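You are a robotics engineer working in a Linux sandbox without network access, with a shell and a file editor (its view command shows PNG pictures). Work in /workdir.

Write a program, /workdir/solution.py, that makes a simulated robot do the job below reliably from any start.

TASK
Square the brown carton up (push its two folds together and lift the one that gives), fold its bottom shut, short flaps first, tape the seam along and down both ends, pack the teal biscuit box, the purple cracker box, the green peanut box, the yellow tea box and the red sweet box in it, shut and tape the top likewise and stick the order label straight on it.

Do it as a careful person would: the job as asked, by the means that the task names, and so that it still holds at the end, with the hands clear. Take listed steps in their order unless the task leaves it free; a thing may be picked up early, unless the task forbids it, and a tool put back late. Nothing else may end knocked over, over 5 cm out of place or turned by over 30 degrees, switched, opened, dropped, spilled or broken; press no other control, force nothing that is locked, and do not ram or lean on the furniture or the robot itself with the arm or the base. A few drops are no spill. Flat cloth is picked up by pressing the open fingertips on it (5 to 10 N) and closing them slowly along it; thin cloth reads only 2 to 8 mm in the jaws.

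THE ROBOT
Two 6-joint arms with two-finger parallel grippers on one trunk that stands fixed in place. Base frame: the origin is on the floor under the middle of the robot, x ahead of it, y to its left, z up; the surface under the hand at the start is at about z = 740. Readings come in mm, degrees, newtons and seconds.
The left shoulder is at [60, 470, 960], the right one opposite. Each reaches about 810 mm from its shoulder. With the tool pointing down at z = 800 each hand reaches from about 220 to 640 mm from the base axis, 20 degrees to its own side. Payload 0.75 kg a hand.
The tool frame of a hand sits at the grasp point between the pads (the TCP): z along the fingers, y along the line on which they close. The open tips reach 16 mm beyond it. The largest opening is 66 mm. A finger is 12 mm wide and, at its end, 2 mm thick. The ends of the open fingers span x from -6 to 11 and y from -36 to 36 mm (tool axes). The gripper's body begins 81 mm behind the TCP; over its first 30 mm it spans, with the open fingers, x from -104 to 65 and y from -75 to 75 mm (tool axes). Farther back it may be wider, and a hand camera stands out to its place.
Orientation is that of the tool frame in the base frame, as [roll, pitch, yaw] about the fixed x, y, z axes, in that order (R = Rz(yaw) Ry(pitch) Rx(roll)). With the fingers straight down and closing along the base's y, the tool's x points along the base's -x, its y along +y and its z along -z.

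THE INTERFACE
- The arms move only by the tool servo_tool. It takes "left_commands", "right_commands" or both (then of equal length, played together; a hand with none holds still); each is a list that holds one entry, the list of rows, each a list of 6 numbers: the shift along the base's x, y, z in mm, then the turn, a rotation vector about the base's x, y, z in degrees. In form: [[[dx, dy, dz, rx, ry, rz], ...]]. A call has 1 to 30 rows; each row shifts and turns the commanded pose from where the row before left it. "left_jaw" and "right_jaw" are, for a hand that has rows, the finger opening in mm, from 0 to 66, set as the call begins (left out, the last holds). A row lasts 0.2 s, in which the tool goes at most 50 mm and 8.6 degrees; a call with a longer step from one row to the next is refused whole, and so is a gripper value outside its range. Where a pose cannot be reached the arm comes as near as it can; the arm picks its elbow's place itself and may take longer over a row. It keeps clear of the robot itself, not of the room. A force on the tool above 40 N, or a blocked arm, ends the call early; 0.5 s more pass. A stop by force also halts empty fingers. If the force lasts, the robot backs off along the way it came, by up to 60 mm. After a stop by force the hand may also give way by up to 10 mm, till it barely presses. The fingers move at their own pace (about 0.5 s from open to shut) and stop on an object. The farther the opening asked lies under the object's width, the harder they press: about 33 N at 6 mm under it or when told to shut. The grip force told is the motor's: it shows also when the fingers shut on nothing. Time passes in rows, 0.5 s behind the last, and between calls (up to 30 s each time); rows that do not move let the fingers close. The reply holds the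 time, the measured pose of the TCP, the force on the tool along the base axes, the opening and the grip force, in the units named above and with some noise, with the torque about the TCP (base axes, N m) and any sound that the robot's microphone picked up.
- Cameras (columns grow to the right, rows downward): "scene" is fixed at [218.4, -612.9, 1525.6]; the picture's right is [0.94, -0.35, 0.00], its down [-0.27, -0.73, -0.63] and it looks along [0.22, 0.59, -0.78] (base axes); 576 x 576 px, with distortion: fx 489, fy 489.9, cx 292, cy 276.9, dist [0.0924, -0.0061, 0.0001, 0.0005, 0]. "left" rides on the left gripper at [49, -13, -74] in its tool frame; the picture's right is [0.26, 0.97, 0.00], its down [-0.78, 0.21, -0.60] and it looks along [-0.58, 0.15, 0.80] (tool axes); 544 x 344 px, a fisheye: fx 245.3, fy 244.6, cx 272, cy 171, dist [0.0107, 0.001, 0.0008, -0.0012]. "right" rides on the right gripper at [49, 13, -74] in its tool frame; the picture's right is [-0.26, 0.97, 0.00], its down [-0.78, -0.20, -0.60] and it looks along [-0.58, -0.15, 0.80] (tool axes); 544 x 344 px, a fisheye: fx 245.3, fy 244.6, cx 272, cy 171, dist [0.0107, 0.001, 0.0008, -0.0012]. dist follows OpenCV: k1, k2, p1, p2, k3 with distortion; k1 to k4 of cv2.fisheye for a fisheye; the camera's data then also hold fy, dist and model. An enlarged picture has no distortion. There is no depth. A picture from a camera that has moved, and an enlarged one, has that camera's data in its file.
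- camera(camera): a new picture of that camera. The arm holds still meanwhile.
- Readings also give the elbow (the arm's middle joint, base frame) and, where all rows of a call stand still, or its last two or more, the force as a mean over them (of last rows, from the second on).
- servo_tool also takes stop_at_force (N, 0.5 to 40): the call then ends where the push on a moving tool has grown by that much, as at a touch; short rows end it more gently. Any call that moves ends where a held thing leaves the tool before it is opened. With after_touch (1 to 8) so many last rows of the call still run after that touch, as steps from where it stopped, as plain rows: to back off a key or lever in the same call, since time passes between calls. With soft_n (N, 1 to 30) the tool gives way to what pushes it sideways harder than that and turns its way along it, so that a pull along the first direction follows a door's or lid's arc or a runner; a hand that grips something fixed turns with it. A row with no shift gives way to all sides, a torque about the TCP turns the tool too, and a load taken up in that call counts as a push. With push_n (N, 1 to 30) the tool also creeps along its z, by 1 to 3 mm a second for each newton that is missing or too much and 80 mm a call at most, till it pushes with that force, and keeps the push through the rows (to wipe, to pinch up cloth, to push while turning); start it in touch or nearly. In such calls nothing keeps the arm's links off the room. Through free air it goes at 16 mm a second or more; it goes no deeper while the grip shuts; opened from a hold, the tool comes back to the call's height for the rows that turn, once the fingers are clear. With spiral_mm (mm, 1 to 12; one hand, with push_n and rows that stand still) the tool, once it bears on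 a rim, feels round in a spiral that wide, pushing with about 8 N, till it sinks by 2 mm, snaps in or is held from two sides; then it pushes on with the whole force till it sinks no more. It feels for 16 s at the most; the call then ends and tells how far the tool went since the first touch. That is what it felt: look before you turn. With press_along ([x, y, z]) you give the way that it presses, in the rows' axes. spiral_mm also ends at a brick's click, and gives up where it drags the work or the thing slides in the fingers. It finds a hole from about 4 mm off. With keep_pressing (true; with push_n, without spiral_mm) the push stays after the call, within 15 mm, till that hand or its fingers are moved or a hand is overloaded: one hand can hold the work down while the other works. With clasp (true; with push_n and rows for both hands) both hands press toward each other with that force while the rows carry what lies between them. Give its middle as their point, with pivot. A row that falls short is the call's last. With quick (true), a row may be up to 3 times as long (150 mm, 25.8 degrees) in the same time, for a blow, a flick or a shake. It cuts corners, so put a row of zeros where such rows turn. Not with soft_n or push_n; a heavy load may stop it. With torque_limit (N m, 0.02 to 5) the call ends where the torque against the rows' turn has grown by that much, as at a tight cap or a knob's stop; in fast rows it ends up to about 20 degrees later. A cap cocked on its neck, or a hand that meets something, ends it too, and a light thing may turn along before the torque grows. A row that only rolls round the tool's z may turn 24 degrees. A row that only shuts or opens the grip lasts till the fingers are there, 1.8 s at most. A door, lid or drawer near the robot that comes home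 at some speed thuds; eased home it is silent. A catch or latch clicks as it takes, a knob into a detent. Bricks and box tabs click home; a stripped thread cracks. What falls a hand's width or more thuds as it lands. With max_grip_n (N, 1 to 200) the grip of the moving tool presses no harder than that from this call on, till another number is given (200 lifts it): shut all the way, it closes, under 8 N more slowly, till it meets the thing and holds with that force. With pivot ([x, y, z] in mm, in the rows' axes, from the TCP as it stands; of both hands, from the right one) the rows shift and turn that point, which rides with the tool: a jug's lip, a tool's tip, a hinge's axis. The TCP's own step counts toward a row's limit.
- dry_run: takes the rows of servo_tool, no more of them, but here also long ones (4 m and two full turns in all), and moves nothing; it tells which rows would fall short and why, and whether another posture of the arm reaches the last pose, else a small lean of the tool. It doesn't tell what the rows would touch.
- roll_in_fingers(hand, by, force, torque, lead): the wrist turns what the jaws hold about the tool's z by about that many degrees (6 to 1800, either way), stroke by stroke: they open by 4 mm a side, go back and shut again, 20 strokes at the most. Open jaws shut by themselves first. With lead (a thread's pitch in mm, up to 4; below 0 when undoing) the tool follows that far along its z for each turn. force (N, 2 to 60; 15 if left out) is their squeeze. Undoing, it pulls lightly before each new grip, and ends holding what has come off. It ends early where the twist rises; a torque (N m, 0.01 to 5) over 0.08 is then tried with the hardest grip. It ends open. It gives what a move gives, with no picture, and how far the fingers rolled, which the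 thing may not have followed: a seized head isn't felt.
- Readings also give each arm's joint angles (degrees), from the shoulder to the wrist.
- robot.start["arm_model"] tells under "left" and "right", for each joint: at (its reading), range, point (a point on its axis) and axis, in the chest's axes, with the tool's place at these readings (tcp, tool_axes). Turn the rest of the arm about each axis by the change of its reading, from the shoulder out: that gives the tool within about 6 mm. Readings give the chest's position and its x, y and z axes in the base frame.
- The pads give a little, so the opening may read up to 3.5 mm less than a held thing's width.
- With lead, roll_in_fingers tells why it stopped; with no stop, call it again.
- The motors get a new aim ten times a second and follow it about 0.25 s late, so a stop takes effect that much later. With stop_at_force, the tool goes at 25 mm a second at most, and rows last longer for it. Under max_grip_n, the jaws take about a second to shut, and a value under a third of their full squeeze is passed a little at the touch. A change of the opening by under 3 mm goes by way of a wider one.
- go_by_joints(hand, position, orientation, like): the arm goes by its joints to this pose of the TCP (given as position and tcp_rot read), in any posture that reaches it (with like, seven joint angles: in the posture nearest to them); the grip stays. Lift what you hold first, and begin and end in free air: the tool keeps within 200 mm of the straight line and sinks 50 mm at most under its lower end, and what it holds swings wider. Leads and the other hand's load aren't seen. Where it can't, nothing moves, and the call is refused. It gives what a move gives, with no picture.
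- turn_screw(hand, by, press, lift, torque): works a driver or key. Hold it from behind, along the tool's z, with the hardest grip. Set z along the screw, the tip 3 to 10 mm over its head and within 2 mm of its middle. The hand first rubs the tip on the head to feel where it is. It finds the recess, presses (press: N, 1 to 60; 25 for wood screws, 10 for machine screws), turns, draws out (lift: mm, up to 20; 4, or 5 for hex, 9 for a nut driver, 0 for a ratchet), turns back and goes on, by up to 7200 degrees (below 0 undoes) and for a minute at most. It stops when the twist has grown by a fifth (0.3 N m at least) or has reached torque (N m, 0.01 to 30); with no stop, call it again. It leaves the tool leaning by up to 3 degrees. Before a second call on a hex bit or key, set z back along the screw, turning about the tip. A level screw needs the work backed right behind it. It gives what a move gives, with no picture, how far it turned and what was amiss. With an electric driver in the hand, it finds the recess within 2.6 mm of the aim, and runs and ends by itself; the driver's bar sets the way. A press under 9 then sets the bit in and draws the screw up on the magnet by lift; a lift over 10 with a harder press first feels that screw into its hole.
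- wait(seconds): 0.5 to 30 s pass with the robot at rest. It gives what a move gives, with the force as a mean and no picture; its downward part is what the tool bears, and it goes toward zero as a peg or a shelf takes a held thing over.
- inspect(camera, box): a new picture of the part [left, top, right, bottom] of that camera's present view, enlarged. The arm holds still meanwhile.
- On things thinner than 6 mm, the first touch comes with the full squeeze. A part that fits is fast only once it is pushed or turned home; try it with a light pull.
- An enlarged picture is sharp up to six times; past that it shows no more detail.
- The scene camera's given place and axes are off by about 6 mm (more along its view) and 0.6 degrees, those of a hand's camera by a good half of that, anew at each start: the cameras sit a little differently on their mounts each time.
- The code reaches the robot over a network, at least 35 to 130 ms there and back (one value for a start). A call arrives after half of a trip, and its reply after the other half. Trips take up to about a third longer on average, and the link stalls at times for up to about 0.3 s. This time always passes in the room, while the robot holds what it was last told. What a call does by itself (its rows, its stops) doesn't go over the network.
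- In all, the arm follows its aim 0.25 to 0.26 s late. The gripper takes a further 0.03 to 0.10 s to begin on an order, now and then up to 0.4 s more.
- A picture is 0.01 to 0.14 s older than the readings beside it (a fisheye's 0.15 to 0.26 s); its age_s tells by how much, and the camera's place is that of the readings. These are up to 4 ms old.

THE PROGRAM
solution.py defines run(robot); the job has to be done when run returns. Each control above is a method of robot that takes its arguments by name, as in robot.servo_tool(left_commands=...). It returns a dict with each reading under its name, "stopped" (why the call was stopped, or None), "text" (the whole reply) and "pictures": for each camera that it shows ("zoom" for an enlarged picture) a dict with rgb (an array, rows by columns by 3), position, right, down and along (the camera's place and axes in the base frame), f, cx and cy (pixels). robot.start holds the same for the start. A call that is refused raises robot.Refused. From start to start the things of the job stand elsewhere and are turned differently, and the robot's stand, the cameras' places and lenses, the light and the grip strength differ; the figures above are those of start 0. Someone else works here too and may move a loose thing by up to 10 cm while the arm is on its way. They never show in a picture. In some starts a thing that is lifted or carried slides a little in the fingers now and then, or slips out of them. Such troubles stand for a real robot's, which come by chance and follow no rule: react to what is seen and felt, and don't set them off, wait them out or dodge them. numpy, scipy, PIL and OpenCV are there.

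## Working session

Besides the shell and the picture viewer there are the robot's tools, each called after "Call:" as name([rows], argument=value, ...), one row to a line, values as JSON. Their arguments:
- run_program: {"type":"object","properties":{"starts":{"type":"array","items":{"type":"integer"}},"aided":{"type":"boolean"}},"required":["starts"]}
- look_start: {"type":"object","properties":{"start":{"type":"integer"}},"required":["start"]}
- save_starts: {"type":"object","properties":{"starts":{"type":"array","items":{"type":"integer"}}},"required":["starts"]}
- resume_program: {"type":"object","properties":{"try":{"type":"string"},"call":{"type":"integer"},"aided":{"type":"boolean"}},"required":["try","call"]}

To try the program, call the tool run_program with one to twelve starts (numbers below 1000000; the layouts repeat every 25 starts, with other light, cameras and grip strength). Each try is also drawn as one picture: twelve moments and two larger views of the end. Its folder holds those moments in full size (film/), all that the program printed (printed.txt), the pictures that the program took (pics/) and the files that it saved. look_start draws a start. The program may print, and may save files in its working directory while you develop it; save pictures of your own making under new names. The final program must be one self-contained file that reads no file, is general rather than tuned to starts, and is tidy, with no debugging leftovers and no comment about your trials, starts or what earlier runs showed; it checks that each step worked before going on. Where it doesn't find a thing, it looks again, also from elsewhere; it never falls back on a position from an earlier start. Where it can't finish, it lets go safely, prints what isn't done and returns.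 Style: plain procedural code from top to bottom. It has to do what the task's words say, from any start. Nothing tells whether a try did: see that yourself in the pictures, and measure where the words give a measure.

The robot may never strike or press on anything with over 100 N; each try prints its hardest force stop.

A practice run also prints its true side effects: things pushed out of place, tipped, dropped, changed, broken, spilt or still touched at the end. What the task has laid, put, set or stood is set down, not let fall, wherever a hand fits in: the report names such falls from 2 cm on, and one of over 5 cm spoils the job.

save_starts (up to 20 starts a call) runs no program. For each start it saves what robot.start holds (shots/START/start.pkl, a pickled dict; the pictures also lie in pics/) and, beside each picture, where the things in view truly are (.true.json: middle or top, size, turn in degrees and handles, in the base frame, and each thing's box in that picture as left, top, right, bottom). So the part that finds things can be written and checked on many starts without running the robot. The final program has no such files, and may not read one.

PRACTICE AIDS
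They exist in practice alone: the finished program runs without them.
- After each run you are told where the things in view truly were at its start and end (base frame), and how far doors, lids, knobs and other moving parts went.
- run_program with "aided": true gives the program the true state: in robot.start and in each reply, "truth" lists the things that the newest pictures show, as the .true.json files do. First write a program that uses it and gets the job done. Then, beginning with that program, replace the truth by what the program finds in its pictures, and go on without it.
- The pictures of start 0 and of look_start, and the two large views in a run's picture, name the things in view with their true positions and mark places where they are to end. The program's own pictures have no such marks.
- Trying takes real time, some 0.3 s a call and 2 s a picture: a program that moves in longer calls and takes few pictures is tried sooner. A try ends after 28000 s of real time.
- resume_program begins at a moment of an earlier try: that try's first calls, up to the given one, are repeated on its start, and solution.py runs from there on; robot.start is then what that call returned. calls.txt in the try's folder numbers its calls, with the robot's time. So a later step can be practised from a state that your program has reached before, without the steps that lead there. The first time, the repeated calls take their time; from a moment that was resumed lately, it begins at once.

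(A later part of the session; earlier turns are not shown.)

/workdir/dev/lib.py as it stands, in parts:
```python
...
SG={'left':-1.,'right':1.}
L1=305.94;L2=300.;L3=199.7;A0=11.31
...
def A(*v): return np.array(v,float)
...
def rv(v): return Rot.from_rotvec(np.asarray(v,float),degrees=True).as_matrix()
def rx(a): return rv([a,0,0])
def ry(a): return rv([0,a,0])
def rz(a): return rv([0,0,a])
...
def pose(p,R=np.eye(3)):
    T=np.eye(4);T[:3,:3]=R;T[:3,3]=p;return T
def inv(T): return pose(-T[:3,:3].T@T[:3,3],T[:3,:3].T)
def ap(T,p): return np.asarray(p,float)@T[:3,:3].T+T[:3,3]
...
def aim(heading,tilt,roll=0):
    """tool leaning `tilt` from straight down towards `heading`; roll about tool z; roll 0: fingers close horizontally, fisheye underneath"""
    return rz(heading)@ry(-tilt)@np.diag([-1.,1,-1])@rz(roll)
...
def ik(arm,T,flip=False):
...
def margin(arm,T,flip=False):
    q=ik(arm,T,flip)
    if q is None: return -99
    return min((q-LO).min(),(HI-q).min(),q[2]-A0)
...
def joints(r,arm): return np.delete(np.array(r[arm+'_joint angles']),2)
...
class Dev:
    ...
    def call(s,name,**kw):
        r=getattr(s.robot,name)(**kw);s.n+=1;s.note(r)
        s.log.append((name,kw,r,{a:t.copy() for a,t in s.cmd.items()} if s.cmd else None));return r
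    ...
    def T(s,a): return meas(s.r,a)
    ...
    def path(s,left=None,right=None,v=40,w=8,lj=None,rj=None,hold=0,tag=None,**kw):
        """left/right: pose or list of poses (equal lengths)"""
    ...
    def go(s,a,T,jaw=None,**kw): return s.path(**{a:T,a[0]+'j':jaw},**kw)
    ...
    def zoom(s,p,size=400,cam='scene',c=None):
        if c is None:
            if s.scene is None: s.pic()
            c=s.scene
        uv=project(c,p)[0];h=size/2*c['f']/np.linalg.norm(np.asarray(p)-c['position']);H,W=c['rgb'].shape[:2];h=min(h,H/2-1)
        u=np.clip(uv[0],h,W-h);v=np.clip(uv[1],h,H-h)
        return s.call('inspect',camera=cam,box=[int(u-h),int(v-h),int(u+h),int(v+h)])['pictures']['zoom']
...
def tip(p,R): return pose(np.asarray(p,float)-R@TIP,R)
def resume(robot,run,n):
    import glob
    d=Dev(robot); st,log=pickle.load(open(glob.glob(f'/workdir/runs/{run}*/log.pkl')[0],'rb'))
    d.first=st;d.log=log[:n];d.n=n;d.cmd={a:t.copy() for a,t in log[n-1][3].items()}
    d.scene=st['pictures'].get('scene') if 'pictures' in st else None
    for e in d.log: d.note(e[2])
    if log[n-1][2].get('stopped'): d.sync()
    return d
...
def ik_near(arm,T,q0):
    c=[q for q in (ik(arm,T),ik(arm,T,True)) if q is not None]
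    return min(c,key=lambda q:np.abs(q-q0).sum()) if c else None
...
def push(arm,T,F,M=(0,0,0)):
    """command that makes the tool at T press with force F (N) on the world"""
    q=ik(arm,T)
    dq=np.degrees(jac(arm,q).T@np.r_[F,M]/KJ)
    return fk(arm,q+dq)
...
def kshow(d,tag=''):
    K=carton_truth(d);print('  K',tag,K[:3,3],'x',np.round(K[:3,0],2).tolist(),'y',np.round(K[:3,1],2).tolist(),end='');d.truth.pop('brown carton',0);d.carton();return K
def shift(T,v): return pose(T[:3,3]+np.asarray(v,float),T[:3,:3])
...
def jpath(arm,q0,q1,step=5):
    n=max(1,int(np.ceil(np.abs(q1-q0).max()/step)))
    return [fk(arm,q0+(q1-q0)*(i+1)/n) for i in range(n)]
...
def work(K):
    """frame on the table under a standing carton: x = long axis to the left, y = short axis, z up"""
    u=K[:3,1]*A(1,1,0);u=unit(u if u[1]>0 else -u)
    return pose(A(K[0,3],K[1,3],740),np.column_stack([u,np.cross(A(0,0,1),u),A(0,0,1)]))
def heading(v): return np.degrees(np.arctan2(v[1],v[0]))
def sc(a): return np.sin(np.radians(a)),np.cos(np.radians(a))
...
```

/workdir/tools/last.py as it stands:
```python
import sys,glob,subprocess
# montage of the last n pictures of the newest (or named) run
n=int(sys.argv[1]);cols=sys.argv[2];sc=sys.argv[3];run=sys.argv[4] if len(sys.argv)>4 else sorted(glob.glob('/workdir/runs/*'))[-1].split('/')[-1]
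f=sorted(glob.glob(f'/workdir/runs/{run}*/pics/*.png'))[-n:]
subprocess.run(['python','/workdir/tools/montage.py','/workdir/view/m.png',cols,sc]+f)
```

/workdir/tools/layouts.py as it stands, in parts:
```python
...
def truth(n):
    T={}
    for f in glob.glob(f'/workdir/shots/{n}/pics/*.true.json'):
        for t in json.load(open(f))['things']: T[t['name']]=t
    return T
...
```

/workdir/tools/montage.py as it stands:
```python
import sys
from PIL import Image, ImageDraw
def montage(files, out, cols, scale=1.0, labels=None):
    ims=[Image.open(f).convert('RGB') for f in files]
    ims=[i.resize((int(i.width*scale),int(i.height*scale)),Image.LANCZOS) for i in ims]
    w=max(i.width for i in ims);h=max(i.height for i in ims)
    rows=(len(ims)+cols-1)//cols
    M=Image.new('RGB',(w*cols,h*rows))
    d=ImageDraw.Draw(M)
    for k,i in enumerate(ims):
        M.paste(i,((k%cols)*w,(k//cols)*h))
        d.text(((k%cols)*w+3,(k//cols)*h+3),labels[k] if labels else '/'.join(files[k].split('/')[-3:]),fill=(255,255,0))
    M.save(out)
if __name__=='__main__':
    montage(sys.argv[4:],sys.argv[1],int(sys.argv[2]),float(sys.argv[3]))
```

Call:
resume_program(try="030_start2", call=46, aided=true)

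```text
start 2: the program ran to its end; ended at 105 s after 25 calls; force stops 2, the hardest at 40 N; side effects: order box back bottom is still touched; order box back is still touched; picture: runs/032_start2/film.png
truly, at the start (base frame, mm): brown carton middle [434.0, 50.0, 742.0], turned -90.0 degrees; teal biscuit box middle [359.0, 225.0, 758.0], turned 2.0 degrees; brown carton inside top [384.0, 50.0, 818.0], turned -90.0 degrees; purple cracker box middle [319.0, 326.0, 760.0], turned 175.0 degrees; green peanut box middle [509.0, 253.0, 757.0], turned -135.0 degrees; yellow tea box middle [667.0, 123.0, 761.0], turned 96.0 degrees; red sweet box middle [606.0, 313.0, 753.0], turned -93.0 degrees; order label middle [649.0, -145.0, 815.0], turned -90.0 degrees; brown carton back bottom flap middle [340.0, -100.0, 751.0], turned to 0.0 degrees (shut 90.0, open 0.0); brown carton front bottom flap middle [340.0, 50.0, 742.0], turned to 0.0 degrees (shut 90.0, open 0.0); brown carton back wall middle [434.0, -100.0, 751.0], turned to 178.0 degrees (shut 90.0, open 0.0); brown carton left bottom flap middle [344.0, 85.0, 748.0], turned to 0.0 degrees (shut 90.0, open 0.0); brown carton left wall middle [434.0, 85.0, 748.0], turned to 2.0 degrees (shut 90.0, open 0.0); brown carton back top flap middle [528.0, -100.0, 751.0], turned to 0.0 degrees (shut 90.0, open 0.0); brown carton front top flap middle [528.0, 50.0, 742.0], turned to 0.0 degrees (shut 90.0, open 0.0); brown carton left top flap middle [524.0, 85.0, 748.0], turned to 0.0 degrees (shut 90.0, open 0.0)
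truly, at the end (base frame, mm): brown carton middle [514.0, -24.0, 928.0], turned 131.0 degrees; teal biscuit box middle [356.0, 227.0, 758.0], turned 3.0 degrees; brown carton inside top [484.0, -108.0, 947.0], turned 131.0 degrees; purple cracker box middle [319.0, 326.0, 760.0], turned 175.0 degrees; green peanut box middle [509.0, 253.0, 757.0], turned -135.0 degrees; yellow tea box middle [667.0, 123.0, 761.0], turned 96.0 degrees; red sweet box middle [606.0, 313.0, 753.0], turned -93.0 degrees; order label middle [649.0, -145.0, 815.0], turned -90.0 degrees; brown carton back bottom flap middle [446.0, -165.0, 1013.0], turned to 3.2 degrees (shut 90.0, open 0.0); brown carton right wall middle [424.0, -28.0, 1056.0], turned to 68.9 degrees (shut 90.0, open 0.0); brown carton back wall middle [390.0, -99.0, 977.0], turned to 111.1 degrees (shut 90.0, open 0.0); brown carton right bottom flap middle [477.0, -92.0, 1090.0], turned to -0.2 degrees (shut 90.0, open 0.0); brown carton right top flap middle [372.0, 36.0, 1021.0], turned to 0.0 degrees (shut 90.0, open 0.0); brown carton back top flap middle [335.0, -32.0, 940.0], turned to 0.9 degrees (shut 90.0, open 0.0); brown carton front bottom flap middle [569.0, -91.0, 964.0], turned to 0.2 degrees (shut 90.0, open 0.0); brown carton left bottom flap middle [532.0, -159.0, 885.0], turned to 0.9 degrees (shut 90.0, open 0.0)
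truly, parts that move: brown carton back bottom flap turns from 90 (shut) to 0 (open) degrees: 0 at the start, -6.8 to 4.2 on the way, 3.2 at the end; brown carton front bottom flap turns from 90 (shut) to 0 (open) degrees: 0 at the start, 0 to 0.2 on the way, 0.2 at the end; brown carton back wall turns from 90 (shut) to 0 (open) degrees: 178 at the start, 85.4 to 178 on the way, 111.1 at the end; brown carton left bottom flap turns from 90 (shut) to 0 (open) degrees: 0 at the start, 0 to 0.9 on the way, 0.9 at the end; brown carton left wall turns from 90 (shut) to 0 (open) degrees: 2 at the start, 2 to 94.6 on the way, 94.6 at the end; brown carton back top flap turns from 90 (shut) to 0 (open) degrees: 0 at the start, -0.6 to 1.6 on the way, 0.9 at the end; brown carton front top flap turns from 90 (shut) to 0 (open) degrees: 0 at the start, 0 to 0 on the way, 0 at the end; brown carton left top flap turns from 90 (shut) to 0 (open) degrees: 0 at the start, 0 to 0 on the way, 0 at the end
-0.38, -0.85]     baB=2 frB=0 leB=-0 riB=-0 baT=-1 riT=-0 bw=92 rw=88
[62] 40 t=95.2 |L p[337.9 -56.4 983.8] e[-3.1 -1.8  7.2] er[ 0.3 -0.7 -0.7] F[-9.8 17.5  3.1] w0.0 |R p[ 478.7 -206.7  975.4] e[ 15.1 -24.2   0.2] er[-0.9 -0.8 -2.1] F[18.  -1.7  2.6] w2.6
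  K  [459.8 -73.3 898.3] x [-0.57, 0.65, -0.5] y [0.35, -0.35, -0.87]     baB=2 frB=0 leB=-0 riB=-0 baT=-0 riT=-0 bw=93 rw=87
  K  [463.  -79.8 895.2] x [-0.59, 0.67, -0.45] y [0.33, -0.32, -0.89]     baB=1 frB=0 leB=-0 riB=-0 baT=0 riT=-0 bw=94 rw=86
  K  [466.2 -84.4 892.8] x [-0.61, 0.67, -0.42] y [0.31, -0.28, -0.91]     baB=0 frB=0 leB=-0 riB=-0 baT=1 riT=-0 bw=94 rw=86
[65] 100 t=98.1 |L p[350.5 -82.3 984. ] e[ -3.1 -14.5  51.8] er[-4.3 -3.1 -1.5] F[-3.7  2.4 29.2] w0.0 |R p[ 493.2 -227.4  951.6] e[ 42.2 -58.2  20.8] er[-0.7 -4.5 -5.9] F[ 19.8 -13.1  17.9] w2.9
  K  [468.3 -85.4 892.2] x [-0.64, 0.67, -0.39] y [0.31, -0.24, -0.92]     baB=-2 frB=0 leB=-0 riB=-0 baT=2 riT=-0 bw=92 rw=88
[66] stopped t=99.2 |L p[352.6 -84.8 984.6] e[  2.5 -20.6  68.3] er[-5.9 -4.1 -1.6] F[-5.6 10.3 -3.3] w0.0 |R p[ 494.1 -229.7  946.6] e[ 39.6 -56.8  31.7] er[-0.6 -4.9 -5.7] F[-7.  -2.5 -2.5] w2.6 STOP stopped in row 2 (left hand): the force on the tool passed its limit at 40 N (the readings are from after the stop); the commanded pose is now the measured one >>stopped in row 2 (left hand): the force on the tool passed its limit at 40 N (the readings are from after the stop); the commanded pose is now the measured one
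  K  [470.  -86.4 892.6] x [-0.64, 0.68, -0.37] y [0.3, -0.22, -0.93]     baB=-3 frB=0 leB=0 riB=0 baT=2 riT=-0 bw=90 rw=90
[67] 135 t=101.6 |L p[348.6 -79.1 965.4] e[  3.5 -20.1  59.4] er[-7.  -3.9 -1.1] F[ 2.1 -3.4 -2.9] w0.0 |R p[ 494.3 -222.2  938.8] e[ 34.8 -44.1  34.1] er[ 1.3 -3.9 -5.5] F[-0.4  0.9  0. ] w2.4 STOP stopped in row 9 (left hand): the force on the tool passed its limit at 40 N (the readings are from after the stop); the commanded pose is now the measured one >>stopped in row 9 (left hand): the force on the tool passed its limit at 40 N (the readings are from after the stop); the commanded pose is now the measured one
  K  [471.7 -76.8 891.6] x [-0.62, 0.71, -0.33] y [0.28, -0.19, -0.94]     baB=-2 frB=0 leB=1 riB=0 baT=1 riT=0 bw=88 rw=92
  K  [453.5 -55.6 886.2] x [-0.58, 0.74, -0.35] y [0.22, -0.27, -0.94]     baB=3 frB=0 leB=1 riB=-0 baT=1 riT=0 bw=90 rw=90
  K  [448.6 -62.6 954.1] x [-0.6, 0.7, -0.37] y [0.13, -0.37, -0.92]     baB=3 frB=0 leB=1 riB=-0 baT=1 riT=0 bw=111 rw=69
```

```bash
cd /workdir; head -c 3000 runs/032_start2/printed.txt; python3 tools/last.py 3 3 0.8
```

```text
  K  [444.2 -35.7 818.6] x [1.0, -0.05, -0.0] y [0.05, 1.0, -0.01]     baB=-6 frB=0 leB=0 riB=-0 baT=0 bw=88 lw=92 rw=92
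(np.float64(7.181154214353059), np.float64(20.916465508007963))
  K  [441.8 -37.1 823.9] x [1.0, -0.06, -0.03] y [0.06, 1.0, -0.03]     baB=-7 frB=0 leB=0 riB=-0 baT=0 riT=-0 bw=91 lw=89
  K  [395.7 -63.4 871.6] x [0.91, 0.06, -0.4] y [-0.09, 0.99, -0.05]     baB=-0 frB=0 leB=0 riB=-0 baT=0 riT=-0 bw=91 lw=89
  K  [387.9 -93.8 896. ] x [0.8, 0.16, -0.58] y [-0.25, 0.96, -0.09]     baB=-0 frB=0 leB=0 riB=-0 baT=0 riT=-0 bw=92 lw=88
  K  [ 370.7 -107.7  905.4] x [0.52, 0.22, -0.82] y [-0.49, 0.87, -0.08]     baB=-0 frB=0 leB=0 riB=-0 baT=0 riT=-0 bw=92 lw=88
  K  [ 390.  -102.9  894.1] x [0.37, 0.23, -0.9] y [-0.61, 0.79, -0.04]     baB=-4 frB=0 leB=0 riB=-0 baT=0 riT=-0 bw=93 lw=87
  K  [ 406.2 -111.6  876.4] x [0.05, 0.05, -1.0] y [-0.68, 0.73, -0.0]     baB=-0 frB=0 leB=0 riB=-0 baT=0 riT=-0 bw=95 lw=85
[53] down t=79.8 |R p[462.9 -72.9 992.5] e[-2.2  4.6 11.9] er[ 2.5 -0.2 -0.5] F[10.6  7.9 15.7] w2.4
  K  [ 403.4 -115.4  871.3] x [0.01, -0.0, -1.0] y [-0.69, 0.72, -0.01]     baB=4 frB=0 leB=0 riB=-0 baT=0 riT=-0 bw=96 lw=84
  K  [ 403.4 -115.4  871.3] x [0.01, -0.0, -1.0] y [-0.69, 0.72, -0.01]     baB=1 frB=0 leB=0 riB=-0 baT=0 riT=-0 bw=96 lw=84
[55] up t=82.9 |R p[ 447.2  -88.5 1017. ] e[ -2.9   4.  -13.6] er[0.3 1.7 0.1] F[ 7.5  5.8 -2.4] w39.6
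  K  [ 401.1 -117.3  873.5] x [0.02, 0.02, -1.0] y [-0.69, 0.72, -0.0]     baB=1 frB=0 leB=0 riB=-0 baT=0 riT=-0 bw=96 lw=84
[67.  18.5 69.2 -9.3 69.  22.3] [ 21.   44.7  23.4  21.  118.3  76.1] [ 36.9  43.4  33.8  21.8 102.9 -93.4]
[57] REACH t=88.4 |R p[ 504.2 -214.8 1047.6] e[-5.3 15.5 -7.6] er[ 1.1 -2.7 14.6] F[-0.1  0.5 -1.9] w2.4 >>right hand out of reach, approached as far as the arm can: row 24 (row 24: joint 5 at its end (1 is at the shoulder); short by 7.0 mm and 7.0 degrees)
[59] beside t=91.9 |L p[299.6  -8.6 989.7] e[ 4.5 -1.9  3.1] er[ 0.5 -0.8 -0.3] F[ 1.  -0.3  3. ] w0.0 |R p[ 520.8 -248.6 1014.2] e[ 11.3 -18.3  29. ] er[ 1.7 -4.  -1.4] F[13.2 -2.5 24.5] w2.9
  K  [ 507.8 -122.1  915.3] x [-0.49, 0.48, -0.73] y [0.57, -0.45, -0.68]     baB=-4 frB=0 leB=-0 riB=-0 riT=-0 bw=85 lw=95 rw=95
  K  [470.3 -80.6 901.6] x [-0.55, 0.63, -0.54] y [0.38, -0.39, -0.84]     baB=2 frB=0 leB=-0 riB=-0 baT=-1 riT=-0 bw=92 rw=88
  K  [457.1 -67.2 901. ] x [-0.56, 0.63, -0.53] y [0.37, -0.38, -0.85]     baB=2 frB=0 leB=-0 riB=-0 baT=-1 riT=-0 bw=92 rw=88
[62] 40 t=95.2 |L p[337.9 -56.4 983.8] e[-3.1 -1.8  7.2] er[ 0.3 -0.7 -0.7] F[-9.8 17.5  3.1] w0.0 |R p[ 478.7 -206.7  975.4] e[ 15.1 -24.2   0.2] er[-0.9 -0.8 -2.1] F[18.  -1.7  2.6] w2.6
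  K  [459.8 -73.3 898.3] x [-0.57, 0.65, -0.5] y [0.35, -0.35, -0.87]     baB=2 frB=0 leB=-0 riB=-0 baT=-0 riT=-0 bw=93 rw=87
  K  [463.  -79.8 895.2] x [-0.59, 0.67, -0.45] y [0.33, -0.32, -0.89]     baB=1 frB=0 leB=-0 riB=-0 baT=0 riT=-0 bw=94 rw=86
  K  [466.2 -84.4 892.8] x [-0.61, 0.67, -0.42] y [0.31, -0.28, -0.91]     baB=0 frB=0 leB=-0 riB=
```

View /workdir/view/m.png

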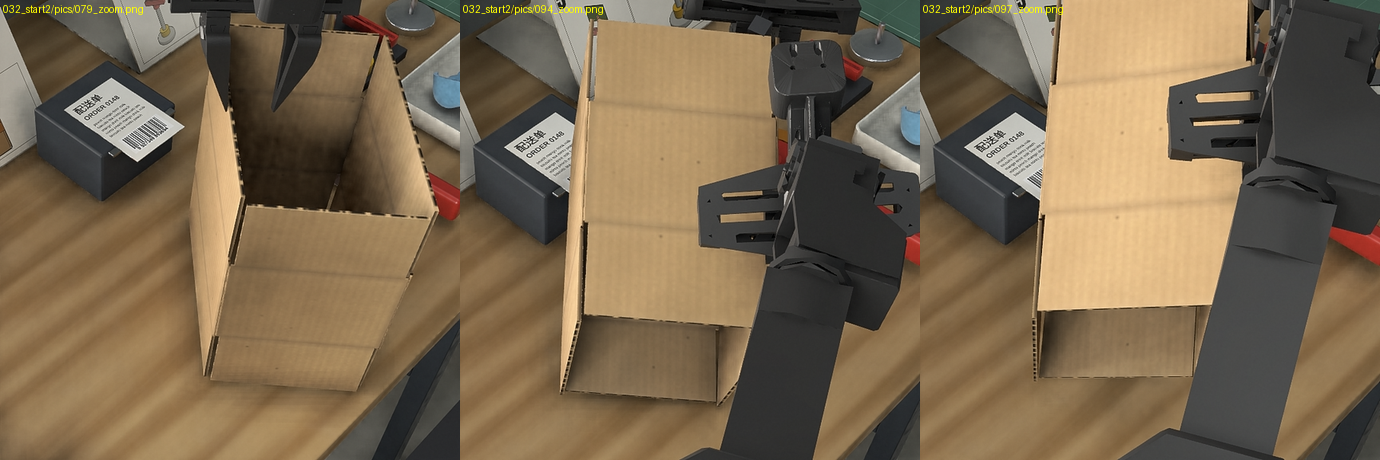

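```bash
cd /workdir; cat >> dev/lib.py <<'EOF'
def grid(lo,hi,step=14):
    ax=[np.linspace(a,b,max(2,int(np.ceil((b-a)/step))+1)) for a,b in zip(lo,hi)]
    P=np.stack(np.meshgrid(*ax,indexing='ij'),-1).reshape(-1,3)
    return P[((P==lo)|(P==hi)).any(1)]
BODY=np.vstack([grid((-20,-75,-105),(20,75,-81)),grid((-104,-21,-128),(-60,21,-84)),grid((-60,-15,-150),(-20,15,-120)),grid((25,-30,-108),(65,30,-76)),grid((-28,-36,-215),(28,36,-105),20)])
def fingers(jaw,skip=0):
    P=[]
    for d in np.arange(skip,98,8.):
        for s in (1,-1):
            for y in (jaw/2+.07*d,jaw/2+2+min(.42*d,28)):
                for x in (-3-min(.38*d,26),2.5,8+min(.27*d,19)): P.append((x,s*y,16-d))
    return np.array(P)
def handpts(T,jaw=0,skip=24): return ap(T,np.vstack([BODY,fingers(jaw,skip)]))
def boxdist(P,T,half):
    q=np.abs((P-T[:3,3])@T[:3,:3])-half
    return (np.linalg.norm(np.maximum(q,0),axis=1)+np.minimum(q.max(1),0)).min()
def panels(W,base,short=(0,0),long=(0,0)):
    """walls (solid) and upper flaps of a standing carton; base = height of the walls' lower edge; angles (+,-) side"""
    B=[(W@pose((0,0,(base+111)/2)),A(113.5,78.5,(base+111)/2))]
    for s,a,b in zip((1,-1),short,long):
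        B.append((W@pose((s*111.75,0,base+107),ry(-s*a))@pose((0,0,38)),A(2,73,38)))
        B.append((W@pose((0,s*76.75,base+111),rx(s*b))@pose((0,0,38)),A(112,2,38)))
    return B
def clear(P,boxes): return min(boxdist(P,*b) for b in boxes)
from scipy.spatial import cKDTree
def gap(P,Q): return cKDTree(P).query(Q)[0].min()
HI[4]=112
EOF
cat > /tmp/t2.py <<'EOF'
import sys;sys.path.insert(0,'/workdir/dev')
from lib import *
W=pose((403,-115,740),rz(134))
def pt(s_,ph,s=45,off=0):
    a,b=sc(ph);return ap(W,(s_*(111.75-s*a+(2+off)*b),0,183+s*b+(2+off)*a))
for arm,sg,h0 in (('left',1,-46),('right',-1,134)):
  res=[]
  for dh in range(-75,76,15):
    for tilt in range(5,50,10):
      for roll in range(-180,180,30):
        R=aim(h0+dh,tilt,roll);Ts=[tip(pt(sg,ph,off=o),R) for ph,o in ((0,25),(0,0),(45,0),(90,0),(135,0))]+[tip(pt(sg,135)+A(0,0,110),R)]
        m=min(margin(arm,T) for T in Ts)
        if m<8: continue
        c=min(clear(handpts(T),panels(W,76,(ph,ph))[2::2]) for T,ph in zip(Ts,(0,0,45,90,135)))
        c2=min(clear(handpts(T),panels(W,76,(ph,ph))[1::2]) for T,ph in zip(Ts[3:],(90,135)))
        mid=min((sg*ap(inv(W),handpts(T))[:,0]).min() for T in Ts)
        res.append((min(c,mid,c2+15),c,c2,mid,m,dh,tilt,roll))
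  for r in sorted(res)[::-1][:6]: print(arm,np.array(r))
EOF
python3 /tmp/t2.py
```

```text
left [13.1 13.1 -1.8 75.2 41.2  0.  45.  90. ]
left [ 13.1  13.1  -1.8  75.2  31.6   0.   45.  -90. ]
left [ 13.1  14.5  -1.9  72.1  41.2   0.   45.  120. ]
left [  11.4   11.4   -0.    75.2   29.9    0.    45.  -180. ]
left [ 11.1  11.1  -1.4  72.1  41.3   0.   45.  150. ]
left [  10.7   10.7   -2.    73.    42.6  -15.    45.  -120. ]
right [  10.7   10.7   -2.    73.    16.9  -15.    45.  -120. ]
right [ 10.6  10.6  -0.4  55.8  16.8 -15.   45.  -30. ]
right [   8.1    8.1    0.4   48.3   22.4  -30.    35.  -120. ]
right [   7.     7.     1.1    9.3   14.3   15.     5.  -120. ]
right [  7.    7.    1.1   9.3  17.9 -15.    5.  120. ]
right [  6.4   6.4  -0.4  73.1  16.5 -15.   45.  150. ]
```

```bash
cd /workdir; sed -i 's/for tilt in range(5,50,10)/for tilt in (10,20)/; s/res.append((min(c,mid,c2+15)/res.append((min(c,mid)/' /tmp/t2.py; python3 /tmp/t2.py
```

```text
left [   5.6    5.6    0.7   30.7   29.2    0.    20.  -120. ]
left [  5.6   5.6   0.7  30.7  28.8   0.   20.  120. ]
left [   5.6    5.6    0.4    8.9   10.3  -60.    20.  -150. ]
left [  1.7   1.7  -2.   33.   25.3 -15.   20.  150. ]
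left [   1.5    1.5   -1.3   15.5   25.4  -45.    20.  -150. ]
left [ 1.3  1.3 -0.8 29.4 28.5  0.  20.  90. ]
right [   5.6    5.6    0.7   30.7   12.6    0.    20.  -120. ]
right [  5.6   5.6   0.7  30.7  11.9   0.   20.  120. ]
right [   5.6    5.6    0.4    8.9   11.1  -60.    20.  -150. ]
right [   4.7    4.7   -1.5   17.6   10.9   15.    10.  -120. ]
right [  4.7   4.7  -1.5  17.6  18.8 -15.   10.  120. ]
right [  3.8   3.8   1.7  18.6  23.2 -30.   10.  150. ]
```

```bash
cd /workdir; cat >> dev/lib.py <<'EOF'
def transit(d,arm,T,jaw=None,flip=False,step=7,**kw):
    q0=ik_near(arm,d.cmd[arm],joints(d.r,arm));q1=ik(arm,T,flip)
    Ts=jpath(arm,q0,q1,step)
    zmin=min(handpts(U,0,0)[:,2].min() for U in Ts)
    print('  transit',arm,q0,q1,'zmin',round(zmin))
    return d.go(arm,Ts,jaw=jaw,**kw)
EOF
cat > solution.py <<'EOF'
import sys;sys.path.insert(0,'/workdir/dev')
from lib import *
def run(robot):
    d=resume(robot,'032',54)
    T=d.cmd['right']
    d.path(right=pose(T[:3,3]+A(0,0,62),rv(A(.64,-.77,0)*15)@T[:3,:3]),v=15,tag='up');K=kshow(d)
    W=work(K);h=heading(W[:3,0])
    RL=aim(h+180,20,-120);RR=aim(h,20,-120)
    def at(ph,s=45,off=0):
        a,b=sc(ph);u=111.75-s*a+(2+off)*b;z=183+s*b+(2+off)*a
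        return tip(ap(W,(u,0,z)),RL),tip(ap(W,(-u,0,z)),RR)
    L,R=at(0,off=35)
    R1=shift(R,(-40,-60,50));L1=shift(L,(-20,30,60))
    d.path(right=shift(d.cmd['right'],(-30,-170,20)),rj=40)
    transit(d,'right',R1,0);transit(d,'left',L1,0)
    d.path(left=L,right=R,tag='beside');K2=kshow(d)
    if np.abs(K2-K).max()>10: return
    for ph in (0,20,40,60,80,100,120,135):
        L,R=at(ph);r=d.path(left=L,right=R,v=10,tag=ph if ph in(40,135) else None);K=kshow(d)
        if K[2,0]>-.97 or r['stopped']: break
    d.zoom(A(420,-80,920),400)
    d.path(left=shift(L,(0,0,30)),right=shift(R,(0,0,30)),v=10);kshow(d)
    d.path(left=shift(L,(0,0,130)),right=shift(R,(0,0,130)),v=20);kshow(d);d.zoom(A(420,-80,920),400)
EOF
```

```text
(no output)
```

Call:
resume_program(try="032_start2", call=54, aided=true)

```text
start 2: the program ran to its end; ended at 112 s after 18 calls; force stops 0; side effects: none; picture: runs/033_start2/film.png
truly, at the start (base frame, mm): brown carton middle [434.0, 50.0, 742.0], turned -90.0 degrees; teal biscuit box middle [359.0, 225.0, 758.0], turned 2.0 degrees; brown carton inside top [384.0, 50.0, 818.0], turned -90.0 degrees; purple cracker box middle [319.0, 326.0, 760.0], turned 175.0 degrees; green peanut box middle [509.0, 253.0, 757.0], turned -135.0 degrees; yellow tea box middle [667.0, 123.0, 761.0], turned 96.0 degrees; red sweet box middle [606.0, 313.0, 753.0], turned -93.0 degrees; order label middle [649.0, -145.0, 815.0], turned -90.0 degrees; brown carton back bottom flap middle [340.0, -100.0, 751.0], turned to 0.0 degrees (shut 90.0, open 0.0); brown carton front bottom flap middle [340.0, 50.0, 742.0], turned to 0.0 degrees (shut 90.0, open 0.0); brown carton back wall middle [434.0, -100.0, 751.0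], turned to 178.0 degrees (shut 90.0, open 0.0); brown carton left bottom flap middle [344.0, 85.0, 748.0], turned to 0.0 degrees (shut 90.0, open 0.0); brown carton left wall middle [434.0, 85.0, 748.0], turned to 2.0 degrees (shut 90.0, open 0.0); brown carton back top flap middle [528.0, -100.0, 751.0], turned to 0.0 degrees (shut 90.0, open 0.0); brown carton front top flap middle [528.0, 50.0, 742.0], turned to 0.0 degrees (shut 90.0, open 0.0); brown carton left top flap middle [524.0, 85.0, 748.0], turned to 0.0 degrees (shut 90.0, open 0.0)
truly, at the end (base frame, mm): brown carton middle [305.0, -125.0, 871.0], turned -39.0 degrees; teal biscuit box middle [356.0, 227.0, 758.0], turned 3.0 degrees; brown carton inside top [353.0, -65.0, 921.0], turned -39.0 degrees; purple cracker box middle [319.0, 326.0, 760.0], turned 175.0 degrees; green peanut box middle [509.0, 253.0, 757.0], turned -135.0 degrees; yellow tea box middle [667.0, 123.0, 761.0], turned 96.0 degrees; red sweet box middle [606.0, 313.0, 753.0], turned -93.0 degrees; order label middle [649.0, -145.0, 815.0], turned -90.0 degrees; brown carton right bottom flap middle [443.0, -138.0, 961.0], turned to -1.4 degrees (shut 90.0, open 0.0); brown carton back bottom flap middle [405.0, -10.0, 965.0], turned to 1.4 degrees (shut 90.0, open 0.0); brown carton front bottom flap middle [304.0, -126.0, 965.0], turned to -1.5 degrees (shut 90.0, open 0.0); brown carton left bottom flap middle [285.0, -11.0, 955.0], turned to 34.4 degrees (shut 90.0, open 0.0); brown carton right wall middle [442.0, -137.0, 871.0], turned to 87.8 degrees (shut 90.0, open 0.0); brown carton back wall middle [406.0, -9.0, 871.0], turned to 92.2 degrees (shut 90.0, open 0.0); brown carton left wall middle [269.0, 4.0,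 871.0], turned to 87.8 degrees (shut 90.0, open 0.0); brown carton right top flap middle [442.0, -138.0, 782.0], turned to -0.0 degrees (shut 90.0, open 0.0)
truly, parts that move: brown carton back bottom flap turns from 90 (shut) to 0 (open) degrees: 0 at the start, -6.8 to 4.2 on the way, 1.4 at the end; brown carton front bottom flap turns from 90 (shut) to 0 (open) degrees: 0 at the start, -1.5 to 0.2 on the way, -1.5 at the end; brown carton back wall turns from 90 (shut) to 0 (open) degrees: 178 at the start, 87.9 to 178 on the way, 92.2 at the end; brown carton left bottom flap turns from 90 (shut) to 0 (open) degrees: 0 at the start, 0 to 70 on the way, 34.4 at the end; brown carton left wall turns from 90 (shut) to 0 (open) degrees: 2 at the start, 2 to 92.1 on the way, 87.8 at the end; brown carton back top flap turns from 90 (shut) to 0 (open) degrees: 0 at the start, 0 to 2 on the way, 2 at the end; brown carton front top flap turns from 90 (shut) to 0 (open) degrees: 0 at the start, 0 to 1 on the way, 1 at the end; brown carton left top flap turns from 90 (shut) to 0 (open) degrees: 0 at the start, 0 to 0 on the way, 0 at the end
[55] up t=83.5 |R p[ 463.4  -73.5 1030.3] e[ -1.7   4.  -12.3] er[0.  1.4 0.2] F[16.2 12.4  4.9] w39.6
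  K  [ 403.4 -115.4  871.3] x [0.01, -0.0, -1.0] y [-0.69, 0.72, -0.01]     baB=1 frB=0 leB=0 riB=-0 baT=0 riT=-0 bw=96 lw=84
  transit right [  19.9    8.2   82.8   24.5   81.6 -120.2] [ 16.1  23.8  64.3  17.9 101.  124.2] zmin 1016
  transit left [ 17.1 -13.6 125.6  16.7  54.3 -51.1] [ 66.6  13.4  78.   -7.3  69.9 141.9] zmin 951
[60] beside t=100.6 |L p[295.6  -1.7 983.7] e[-1.6  0.2  1.1] er[ 2.4  1.  -0.4] F[-4.8  8.4 -1.9] w0.0 |R p[ 506.1 -227.4  984.2] e[-3.5  1.4  1.6] er[-1.3  2.5  1.1] F[-14.7  -6.   -4.1] w0.0
  K  [ 402.8 -115.2  871.3] x [-0.0, -0.0, -1.0] y [-0.7, 0.72, -0.0]     baB=1 frB=0 leB=0 riB=-0 leT=0 riT=-0 bw=96 lw=84
  K  [ 402.5 -116.7  871.5] x [0.0, 0.0, -1.0] y [-0.7, 0.72, 0.0]     baB=1 frB=0 leB=5 riB=5 leT=0 riT=-0 bw=96 lw=84
  K  [ 401.2 -118.5  871.3] x [0.0, -0.0, -1.0] y [-0.7, 0.71, -0.0]     baB=1 frB=0 leB=18 riB=8 leT=0 riT=-0 bw=96 lw=84
[63] 40 t=103.9 |L p[336.5 -51.5 974. ] e[-5.3 -3.2  0.6] er[ 2.3  1.  -1.1] F[-10.2  16.3  -3.4] w0.0 |R p[ 479.8 -203.2  970.7] e[ 14.9 -20.8  -2.7] er[-2.   2.4 -2.1] F[18.7  0.6  5.2] w0.0
  K  [ 399.8 -117.7  871.3] x [-0.0, -0.0, -1.0] y [-0.71, 0.71, -0.0]     baB=1 frB=-1 leB=37 riB=14 leT=0 riT=-0 bw=94 lw=86
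  K  [383.1 -99.6 871.3] x [0.0, -0.0, -1.0] y [-0.74, 0.68, -0.0]     baB=1 frB=-1 leB=65 riB=6 leT=0 riT=-0 bw=93 lw=87
  K  [371.7 -87.1 871.3] x [0.0, -0.0, -1.0] y [-0.74, 0.67, -0.0]     baB=1 frB=-2 leB=70 riB=6 leT=0 riT=-0 bw=93 lw=87
  K  [358.8 -73.7 871.3] x [0.0, -0.0, -1.0] y [-0.74, 0.67, -0.0]     baB=1 frB=-2 leB=36 riB=2 baT=1 riT=-0 bw=93 lw=87
  K  [358.2 -73.5 871.7] x [0.0, -0.0, -1.0] y [-0.74, 0.67, -0.0]     baB=2 frB=-2 leB=38 riB=2 baT=0 riT=-0 bw=93 lw=87
[68] 135 t=108.7 |L p[355.7 -57.5 922.8] e[ 9.8 -5.  15.6] er[ 0.5 -0.6 -0.8] F[ 10.1 -17.1  14.1] w0.0 |R p[ 454.9 -172.2  917.2] e[-6.  6. 10.] er[-0.6  1.9  1.1] F[-5.3 -3.2  8.5] w0.0
  K  [357.3 -71.3 872.9] x [0.01, -0.01, -1.0] y [-0.74, 0.68, -0.02]     baB=3 frB=-2 leB=38 riB=-1 baT=2 riT=-0 bw=92 lw=88
  K  [355.6 -66.8 871.3] x [0.0, 0.0, -1.0] y [-0.77, 0.64, -0.0]     baB=1 frB=-2 leB=34 riB=-1 riT=-0 bw=92 lw=88 rw=88
  K  [355.6 -66.8 871.3] x [0.0, 0.0, -1.0] y [-0.77, 0.64, -0.0]     baB=1 frB=-2 leB=34 riB=-1 riT=-0 bw=92 lw=88 rw=88
```

```bash
cd /workdir
cat > solution.py <<'EOF'
import sys;sys.path.insert(0,'/workdir/dev')
from lib import *
def run(robot):
    d=resume(robot,'033',60)
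    K=kshow(d)
    W=work(K);h=heading(W[:3,0])
    Rs={'left':aim(h+180,20,-120),'right':aim(h,20,-120)}
    def at(arm,ph,s=50,off=0,F=0):
        a,b=sc(ph);u=111.75-s*a+(3+off)*b;z=183+s*b+(3+off)*a;g=-SG[arm]
        return push(arm,tip(ap(W,(g*u,0,z)),Rs[arm]),W[:3,:3]@A(-g*b,0,-a)*F)
    for arm,other in (('right','left'),('left','right')):
        d.path(**{other:[at(other,0,-10,25),at(other,0,-10,2)]},v=20)
        d.path(**{arm:[at(arm,0,50,25),at(arm,0)]},v=20)
        for ph in (15,35,55,75,95,115,135):
            r=d.path(**{arm:at(arm,ph,F=5),other:at(other,0,-10,F=5*max(0,sc(ph+15)[1]))},v=10,tag=ph if ph in(35,135) else None);K=kshow(d)
            if K[2,0]>-.97 or r['stopped']: return
        d.zoom(A(420,-80,920),400);d.call('wait',seconds=5)
        d.path(**{arm:[at(arm,90),at(arm,60,50,15),at(arm,0,60,35)],other:at(other,0,-10,25)},v=15);K=kshow(d);W=work(K)
    d.zoom(A(420,-80,920),400)
EOF
```

```text
(no output)
```

Call:
resume_program(try="033_start2", call=60, aided=true)

```text
start 2: the program crashed; ended at 126 s after 17 calls; force stops 0; side effects: order box left bottom is still touched; order box right is still touched; picture: runs/034_start2/film.png
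truly, at the start (base frame, mm): brown carton middle [434.0, 50.0, 742.0], turned -90.0 degrees; teal biscuit box middle [359.0, 225.0, 758.0], turned 2.0 degrees; brown carton inside top [384.0, 50.0, 818.0], turned -90.0 degrees; purple cracker box middle [319.0, 326.0, 760.0], turned 175.0 degrees; green peanut box middle [509.0, 253.0, 757.0], turned -135.0 degrees; yellow tea box middle [667.0, 123.0, 761.0], turned 96.0 degrees; red sweet box middle [606.0, 313.0, 753.0], turned -93.0 degrees; order label middle [649.0, -145.0, 815.0], turned -90.0 degrees; brown carton back bottom flap middle [340.0, -100.0, 751.0], turned to 0.0 degrees (shut 90.0, open 0.0); brown carton front bottom flap middle [340.0, 50.0, 742.0], turned to 0.0 degrees (shut 90.0, open 0.0); brown carton back wall middle [434.0, -100.0, 751.0], turned to 178.0 degrees (shut 90.0, open 0.0); brown carton left bottom flap middle [344.0, 85.0, 748.0], turned to 0.0 degrees (shut 90.0, open 0.0); brown carton left wall middle [434.0, 85.0, 748.0], turned to 2.0 degrees (shut 90.0, open 0.0); brown carton back top flap middle [528.0, -100.0, 751.0], turned to 0.0 degrees (shut 90.0, open 0.0); brown carton front top flap middle [528.0, 50.0, 742.0], turned to 0.0 degrees (shut 90.0, open 0.0); brown carton left top flap middle [524.0, 85.0, 748.0], turned to 0.0 degrees (shut 90.0, open 0.0)
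truly, at the end (base frame, mm): brown carton middle [364.0, -189.0, 872.0], turned -40.0 degrees; teal biscuit box middle [356.0, 227.0, 758.0], turned 3.0 degrees; brown carton inside top [414.0, -131.0, 921.0], turned -40.0 degrees; purple cracker box middle [319.0, 326.0, 760.0], turned 175.0 degrees; green peanut box middle [509.0, 253.0, 757.0], turned -135.0 degrees; yellow tea box middle [667.0, 123.0, 761.0], turned 96.0 degrees; red sweet box middle [606.0, 313.0, 753.0], turned -93.0 degrees; order label middle [649.0, -145.0, 815.0], turned -90.0 degrees; brown carton left bottom flap middle [354.0, -82.0, 946.0], turned to 53.5 degrees (shut 90.0, open 0.0); brown carton right wall middle [502.0, -205.0, 872.0], turned to 86.9 degrees (shut 90.0, open 0.0); brown carton right bottom flap middle [476.0, -181.0, 936.0], turned to 71.2 degrees (shut 90.0, open 0.0); brown carton back bottom flap middle [470.0, -76.0, 966.0], turned to -1.4 degrees (shut 90.0, open 0.0); brown carton left wall middle [331.0, -61.0, 871.0], turned to 86.9 degrees (shut 90.0, open 0.0); brown carton front bottom flap middle [364.0, -189.0, 966.0], turned to 0.1 degrees (shut 90.0, open 0.0); brown carton right top flap middle [502.0, -206.0, 782.0], turned to -0.0 degrees (shut 90.0, open 0.0); brown carton back wall middle [469.0, -77.0, 872.0], turned to 93.1 degrees (shut 90.0, open 0.0)
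truly, parts that move: brown carton back bottom flap turns from 90 (shut) to 0 (open) degrees: 0 at the start, -2.3 to 0.9 on the way, -1.4 at the end; brown carton front bottom flap turns from 90 (shut) to 0 (open) degrees: 0 at the start, 0 to 0.3 on the way, 0.1 at the end; brown carton back wall turns from 90 (shut) to 0 (open) degrees: 178 at the start, 91.4 to 178 on the way, 93.1 at the end; brown carton left bottom flap turns from 90 (shut) to 0 (open) degrees: 0 at the start, 0 to 53.5 on the way, 53.5 at the end; brown carton left wall turns from 90 (shut) to 0 (open) degrees: 2 at the start, 2 to 88.6 on the way, 86.9 at the end; brown carton back top flap turns from 90 (shut) to 0 (open) degrees: 0 at the start, 0 to 0.2 on the way, 0.2 at the end; brown carton front top flap turns from 90 (shut) to 0 (open) degrees: 0 at the start, 0 to 0 on the way, 0 at the end; brown carton left top flap turns from 90 (shut) to 0 (open) degrees: 0 at the start, 0 to 0 on the way, 0 at the end
 -117.6  871.3] x [-0.0, -0.0, -1.0] y [-0.71, 0.7, 0.0]     baB=-2 frB=0 leB=7 riB=104 leT=0 bw=92 lw=88 rw=88
  K  [ 404.9 -117.3  871.4] x [0.0, 0.0, -1.0] y [-0.71, 0.7, 0.0]     baB=-2 frB=0 leB=7 riB=117 riT=-0 bw=92 lw=88 rw=88
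[69] 135 t=110.8 |L p[321.  -27.  928.2] e[ 1.5 -0.1  0.6] er[ 1.9  1.  -0.6] F[-2.2  5.5  0.4] w0.0 |R p[ 459.2 -181.   906.6] e[-7.1  7.6  7.8] er[-0.5  2.1  1. ] F[0.6 1.3 7. ] w0.0
  K  [ 426.1 -140.4  871.3] x [0.0, 0.0, -1.0] y [-0.73, 0.68, -0.0]     baB=-2 frB=0 leB=1 riB=120 riT=-0 bw=93 lw=87 rw=87
  K  [ 428.6 -141.5  871.3] x [-0.0, -0.0, -1.0] y [-0.73, 0.68, 0.0]     baB=-1 frB=0 leB=1 riB=71 leT=0 bw=93 lw=87 rw=87
  K  [ 420.7 -135.9  872.6] x [-0.01, 0.0, -1.0] y [-0.74, 0.67, 0.01]     baB=-1 frB=0 leB=25 riB=71 riT=-0 bw=92 lw=88 rw=88
[76] 35 t=125.0 |L p[362.  -78.  966.8] e[-8.9 -4.6 -7.8] er[ 2.9  1.5 -1.1] F[-2.5 -1.9  2.8] w0.0 |R p[ 510.2 -224.3  917.6] e[  2.3 -11.  -10.2] er[-2.1  3.5 -0.8] F[ 5.1 -0.8 -4.9] w0.0
  K  [ 418.5 -136.9  871.7] x [0.0, 0.0, -1.0] y [-0.76, 0.65, 0.0]     baB=-1 frB=0 leB=41 riB=71 riT=-0 bw=91 lw=89 rw=89
[77] REACH t=125.9 |L p[367.2 -78.5 967.9] e[-10.5   4.2   8.4] er[ 1.7  0.7 -0.6] F[ 3.8 -9.8  3.7] w0.0 |R p[ 508.4 -220.3  918.1] e[-3.1 -1.  -9.6] er[-1.7  3.6  0.4] F[10.3  2.3 -2.3] w0.0 >>left hand out of reach, approached as far as the arm can: row 1 (row 1: the arm is stretched; short by 10.0 mm and 0.0 degrees)
  K  [ 416.7 -132.8  871.7] x [0.0, 0.0, -1.0] y [-0.76, 0.66, -0.0]     baB=-1 frB=0 leB=54 riB=71 riT=-0 bw=93 lw=87 rw=87
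Traceback (most recent call last):
  File "solution.py", line 15, in run
    r=d.path(**{arm:at(arm,ph,F=5),other:at(other,0,-10,F=5*max(0,sc(ph+15)[1]))},v=10,tag=ph if ph in(35,135) else None);K=kshow(d)
                    ~~^^^^^^^^^^^^
  File "solution.py", line 10, in at
    return push(arm,tip(ap(W,(g*u,0,z)),Rs[arm]),W[:3,:3]@A(-g*b,0,-a)*F)
  File "/workdir/dev/lib.py", line 214, in push
    dq=np.degrees(jac(arm,q).T@np.r_[F,M]/KJ)
                  ~~~^^^^^^^
  File "/workdir/dev/lib.py", line 202, in jac
    T=fk(arm,q);J=np.zeros((6,6))
  File "/workdir/dev/lib.py", line 33, in fk
    R=rz(s*q[0]); R2=R@ry(q[1]); e=SH[arm]+R2@A(60,0,300)
           ~^^^
TypeError: 'NoneType' object is not subscriptable
```

```bash
cd /workdir
cat > solution.py <<'EOF'
import sys;sys.path.insert(0,'/workdir/dev')
from lib import *
def run(robot):
    d=resume(robot,'033',60)
    K=kshow(d)
    W=work(K);h=heading(W[:3,0])
    Rs={'left':aim(h+180,45,0),'right':aim(h,20,-120)}
    def at(arm,ph,s=50,off=0,F=0,v=0):
        a,b=sc(ph);u=111.75-s*a+(3+off)*b;z=183+s*b+(3+off)*a;g=-SG[arm]
        if ph>90: u=111.75-s;z=183-s*np.tan(np.radians(ph-90))+3;a,b=1,0
        return push(arm,tip(ap(W,(g*u,v,z)),Rs[arm]),W[:3,:3]@A(-g*b,0,-a)*F)
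    arm,other='right','left'
    d.path(left=[at(other,0,30,45),at(other,0,-10,25),at(other,0,-10,2)],v=25)
    for ph in (15,35,55,75,95,115,135):
        if ph==115: Rs['right']=aim(h,12,-120)
        r=d.path(**{arm:at(arm,ph,42 if ph>90 else 50,F=5 if ph<120 else 10),other:at(other,0,-10,F=5*max(0,sc(ph+15)[1]))},v=10,tag=ph if ph==135 else None)
        if ph>90: K=kshow(d)
        if K[2,0]>-.97 or r['stopped']: return
    d.call('wait',seconds=4);Rs['right']=aim(h,20,-120)
    d.path(**{arm:[at(arm,90),at(arm,60,50,15),at(arm,0,60,35),at(arm,0,-10,25)],other:[at(other,0,-10,25),at(other,0,55,25,v=35)]},v=15);K=kshow(d);W=work(K)
    arm,other='left','right'
    d.path(right=at(other,0,-10,2),left=at(arm,0,55,v=35),v=10)
    for ph in (15,35,55,75,97):
        r=d.path(**{arm:at(arm,ph,55,F=5,v=35),other:at(other,0,-10,F=5*max(0,sc(ph+15)[1]),v=20)},v=10,tag=ph if ph==97 else None)
    K=kshow(d);W=work(K)
    if d.truth['left bottom flap']['now']<80: return
    # far long flap is at v=-77 in this frame (v = z x u)
    R=aim(h-90,48,0)
    def drag(ph,up=0,F=1):
        a,b=sc(ph)
        if ph<70: T=pose(ap(W,(-30,-76.75+76*a,187+76*b+up))-R@A(15.5,0,-12),R)
        else: T=tip(ap(W,(-30,-76.75+48*a,190+48*b)),R)
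        return push('right',T,W[:3,:3]@(A(0,b,-a)*5+A(0,-a,-b)*8*b)*F)
    d.path(right=[at('right',0,-10,30),at('right',0,100,40)])
    transit(d,'right',drag(0,30,0));d.zoom(A(420,-80,950),400)
    for ph in (0,10,20,35,50,65,80,92):
        r=d.path(right=drag(ph),v=10,tag=ph if ph in(20,92) else None);K=kshow(d)
        if K[2,0]>-.97 or r['stopped']: break
    d.zoom(A(420,-80,920),400)
EOF
```

```text
(no output)
```

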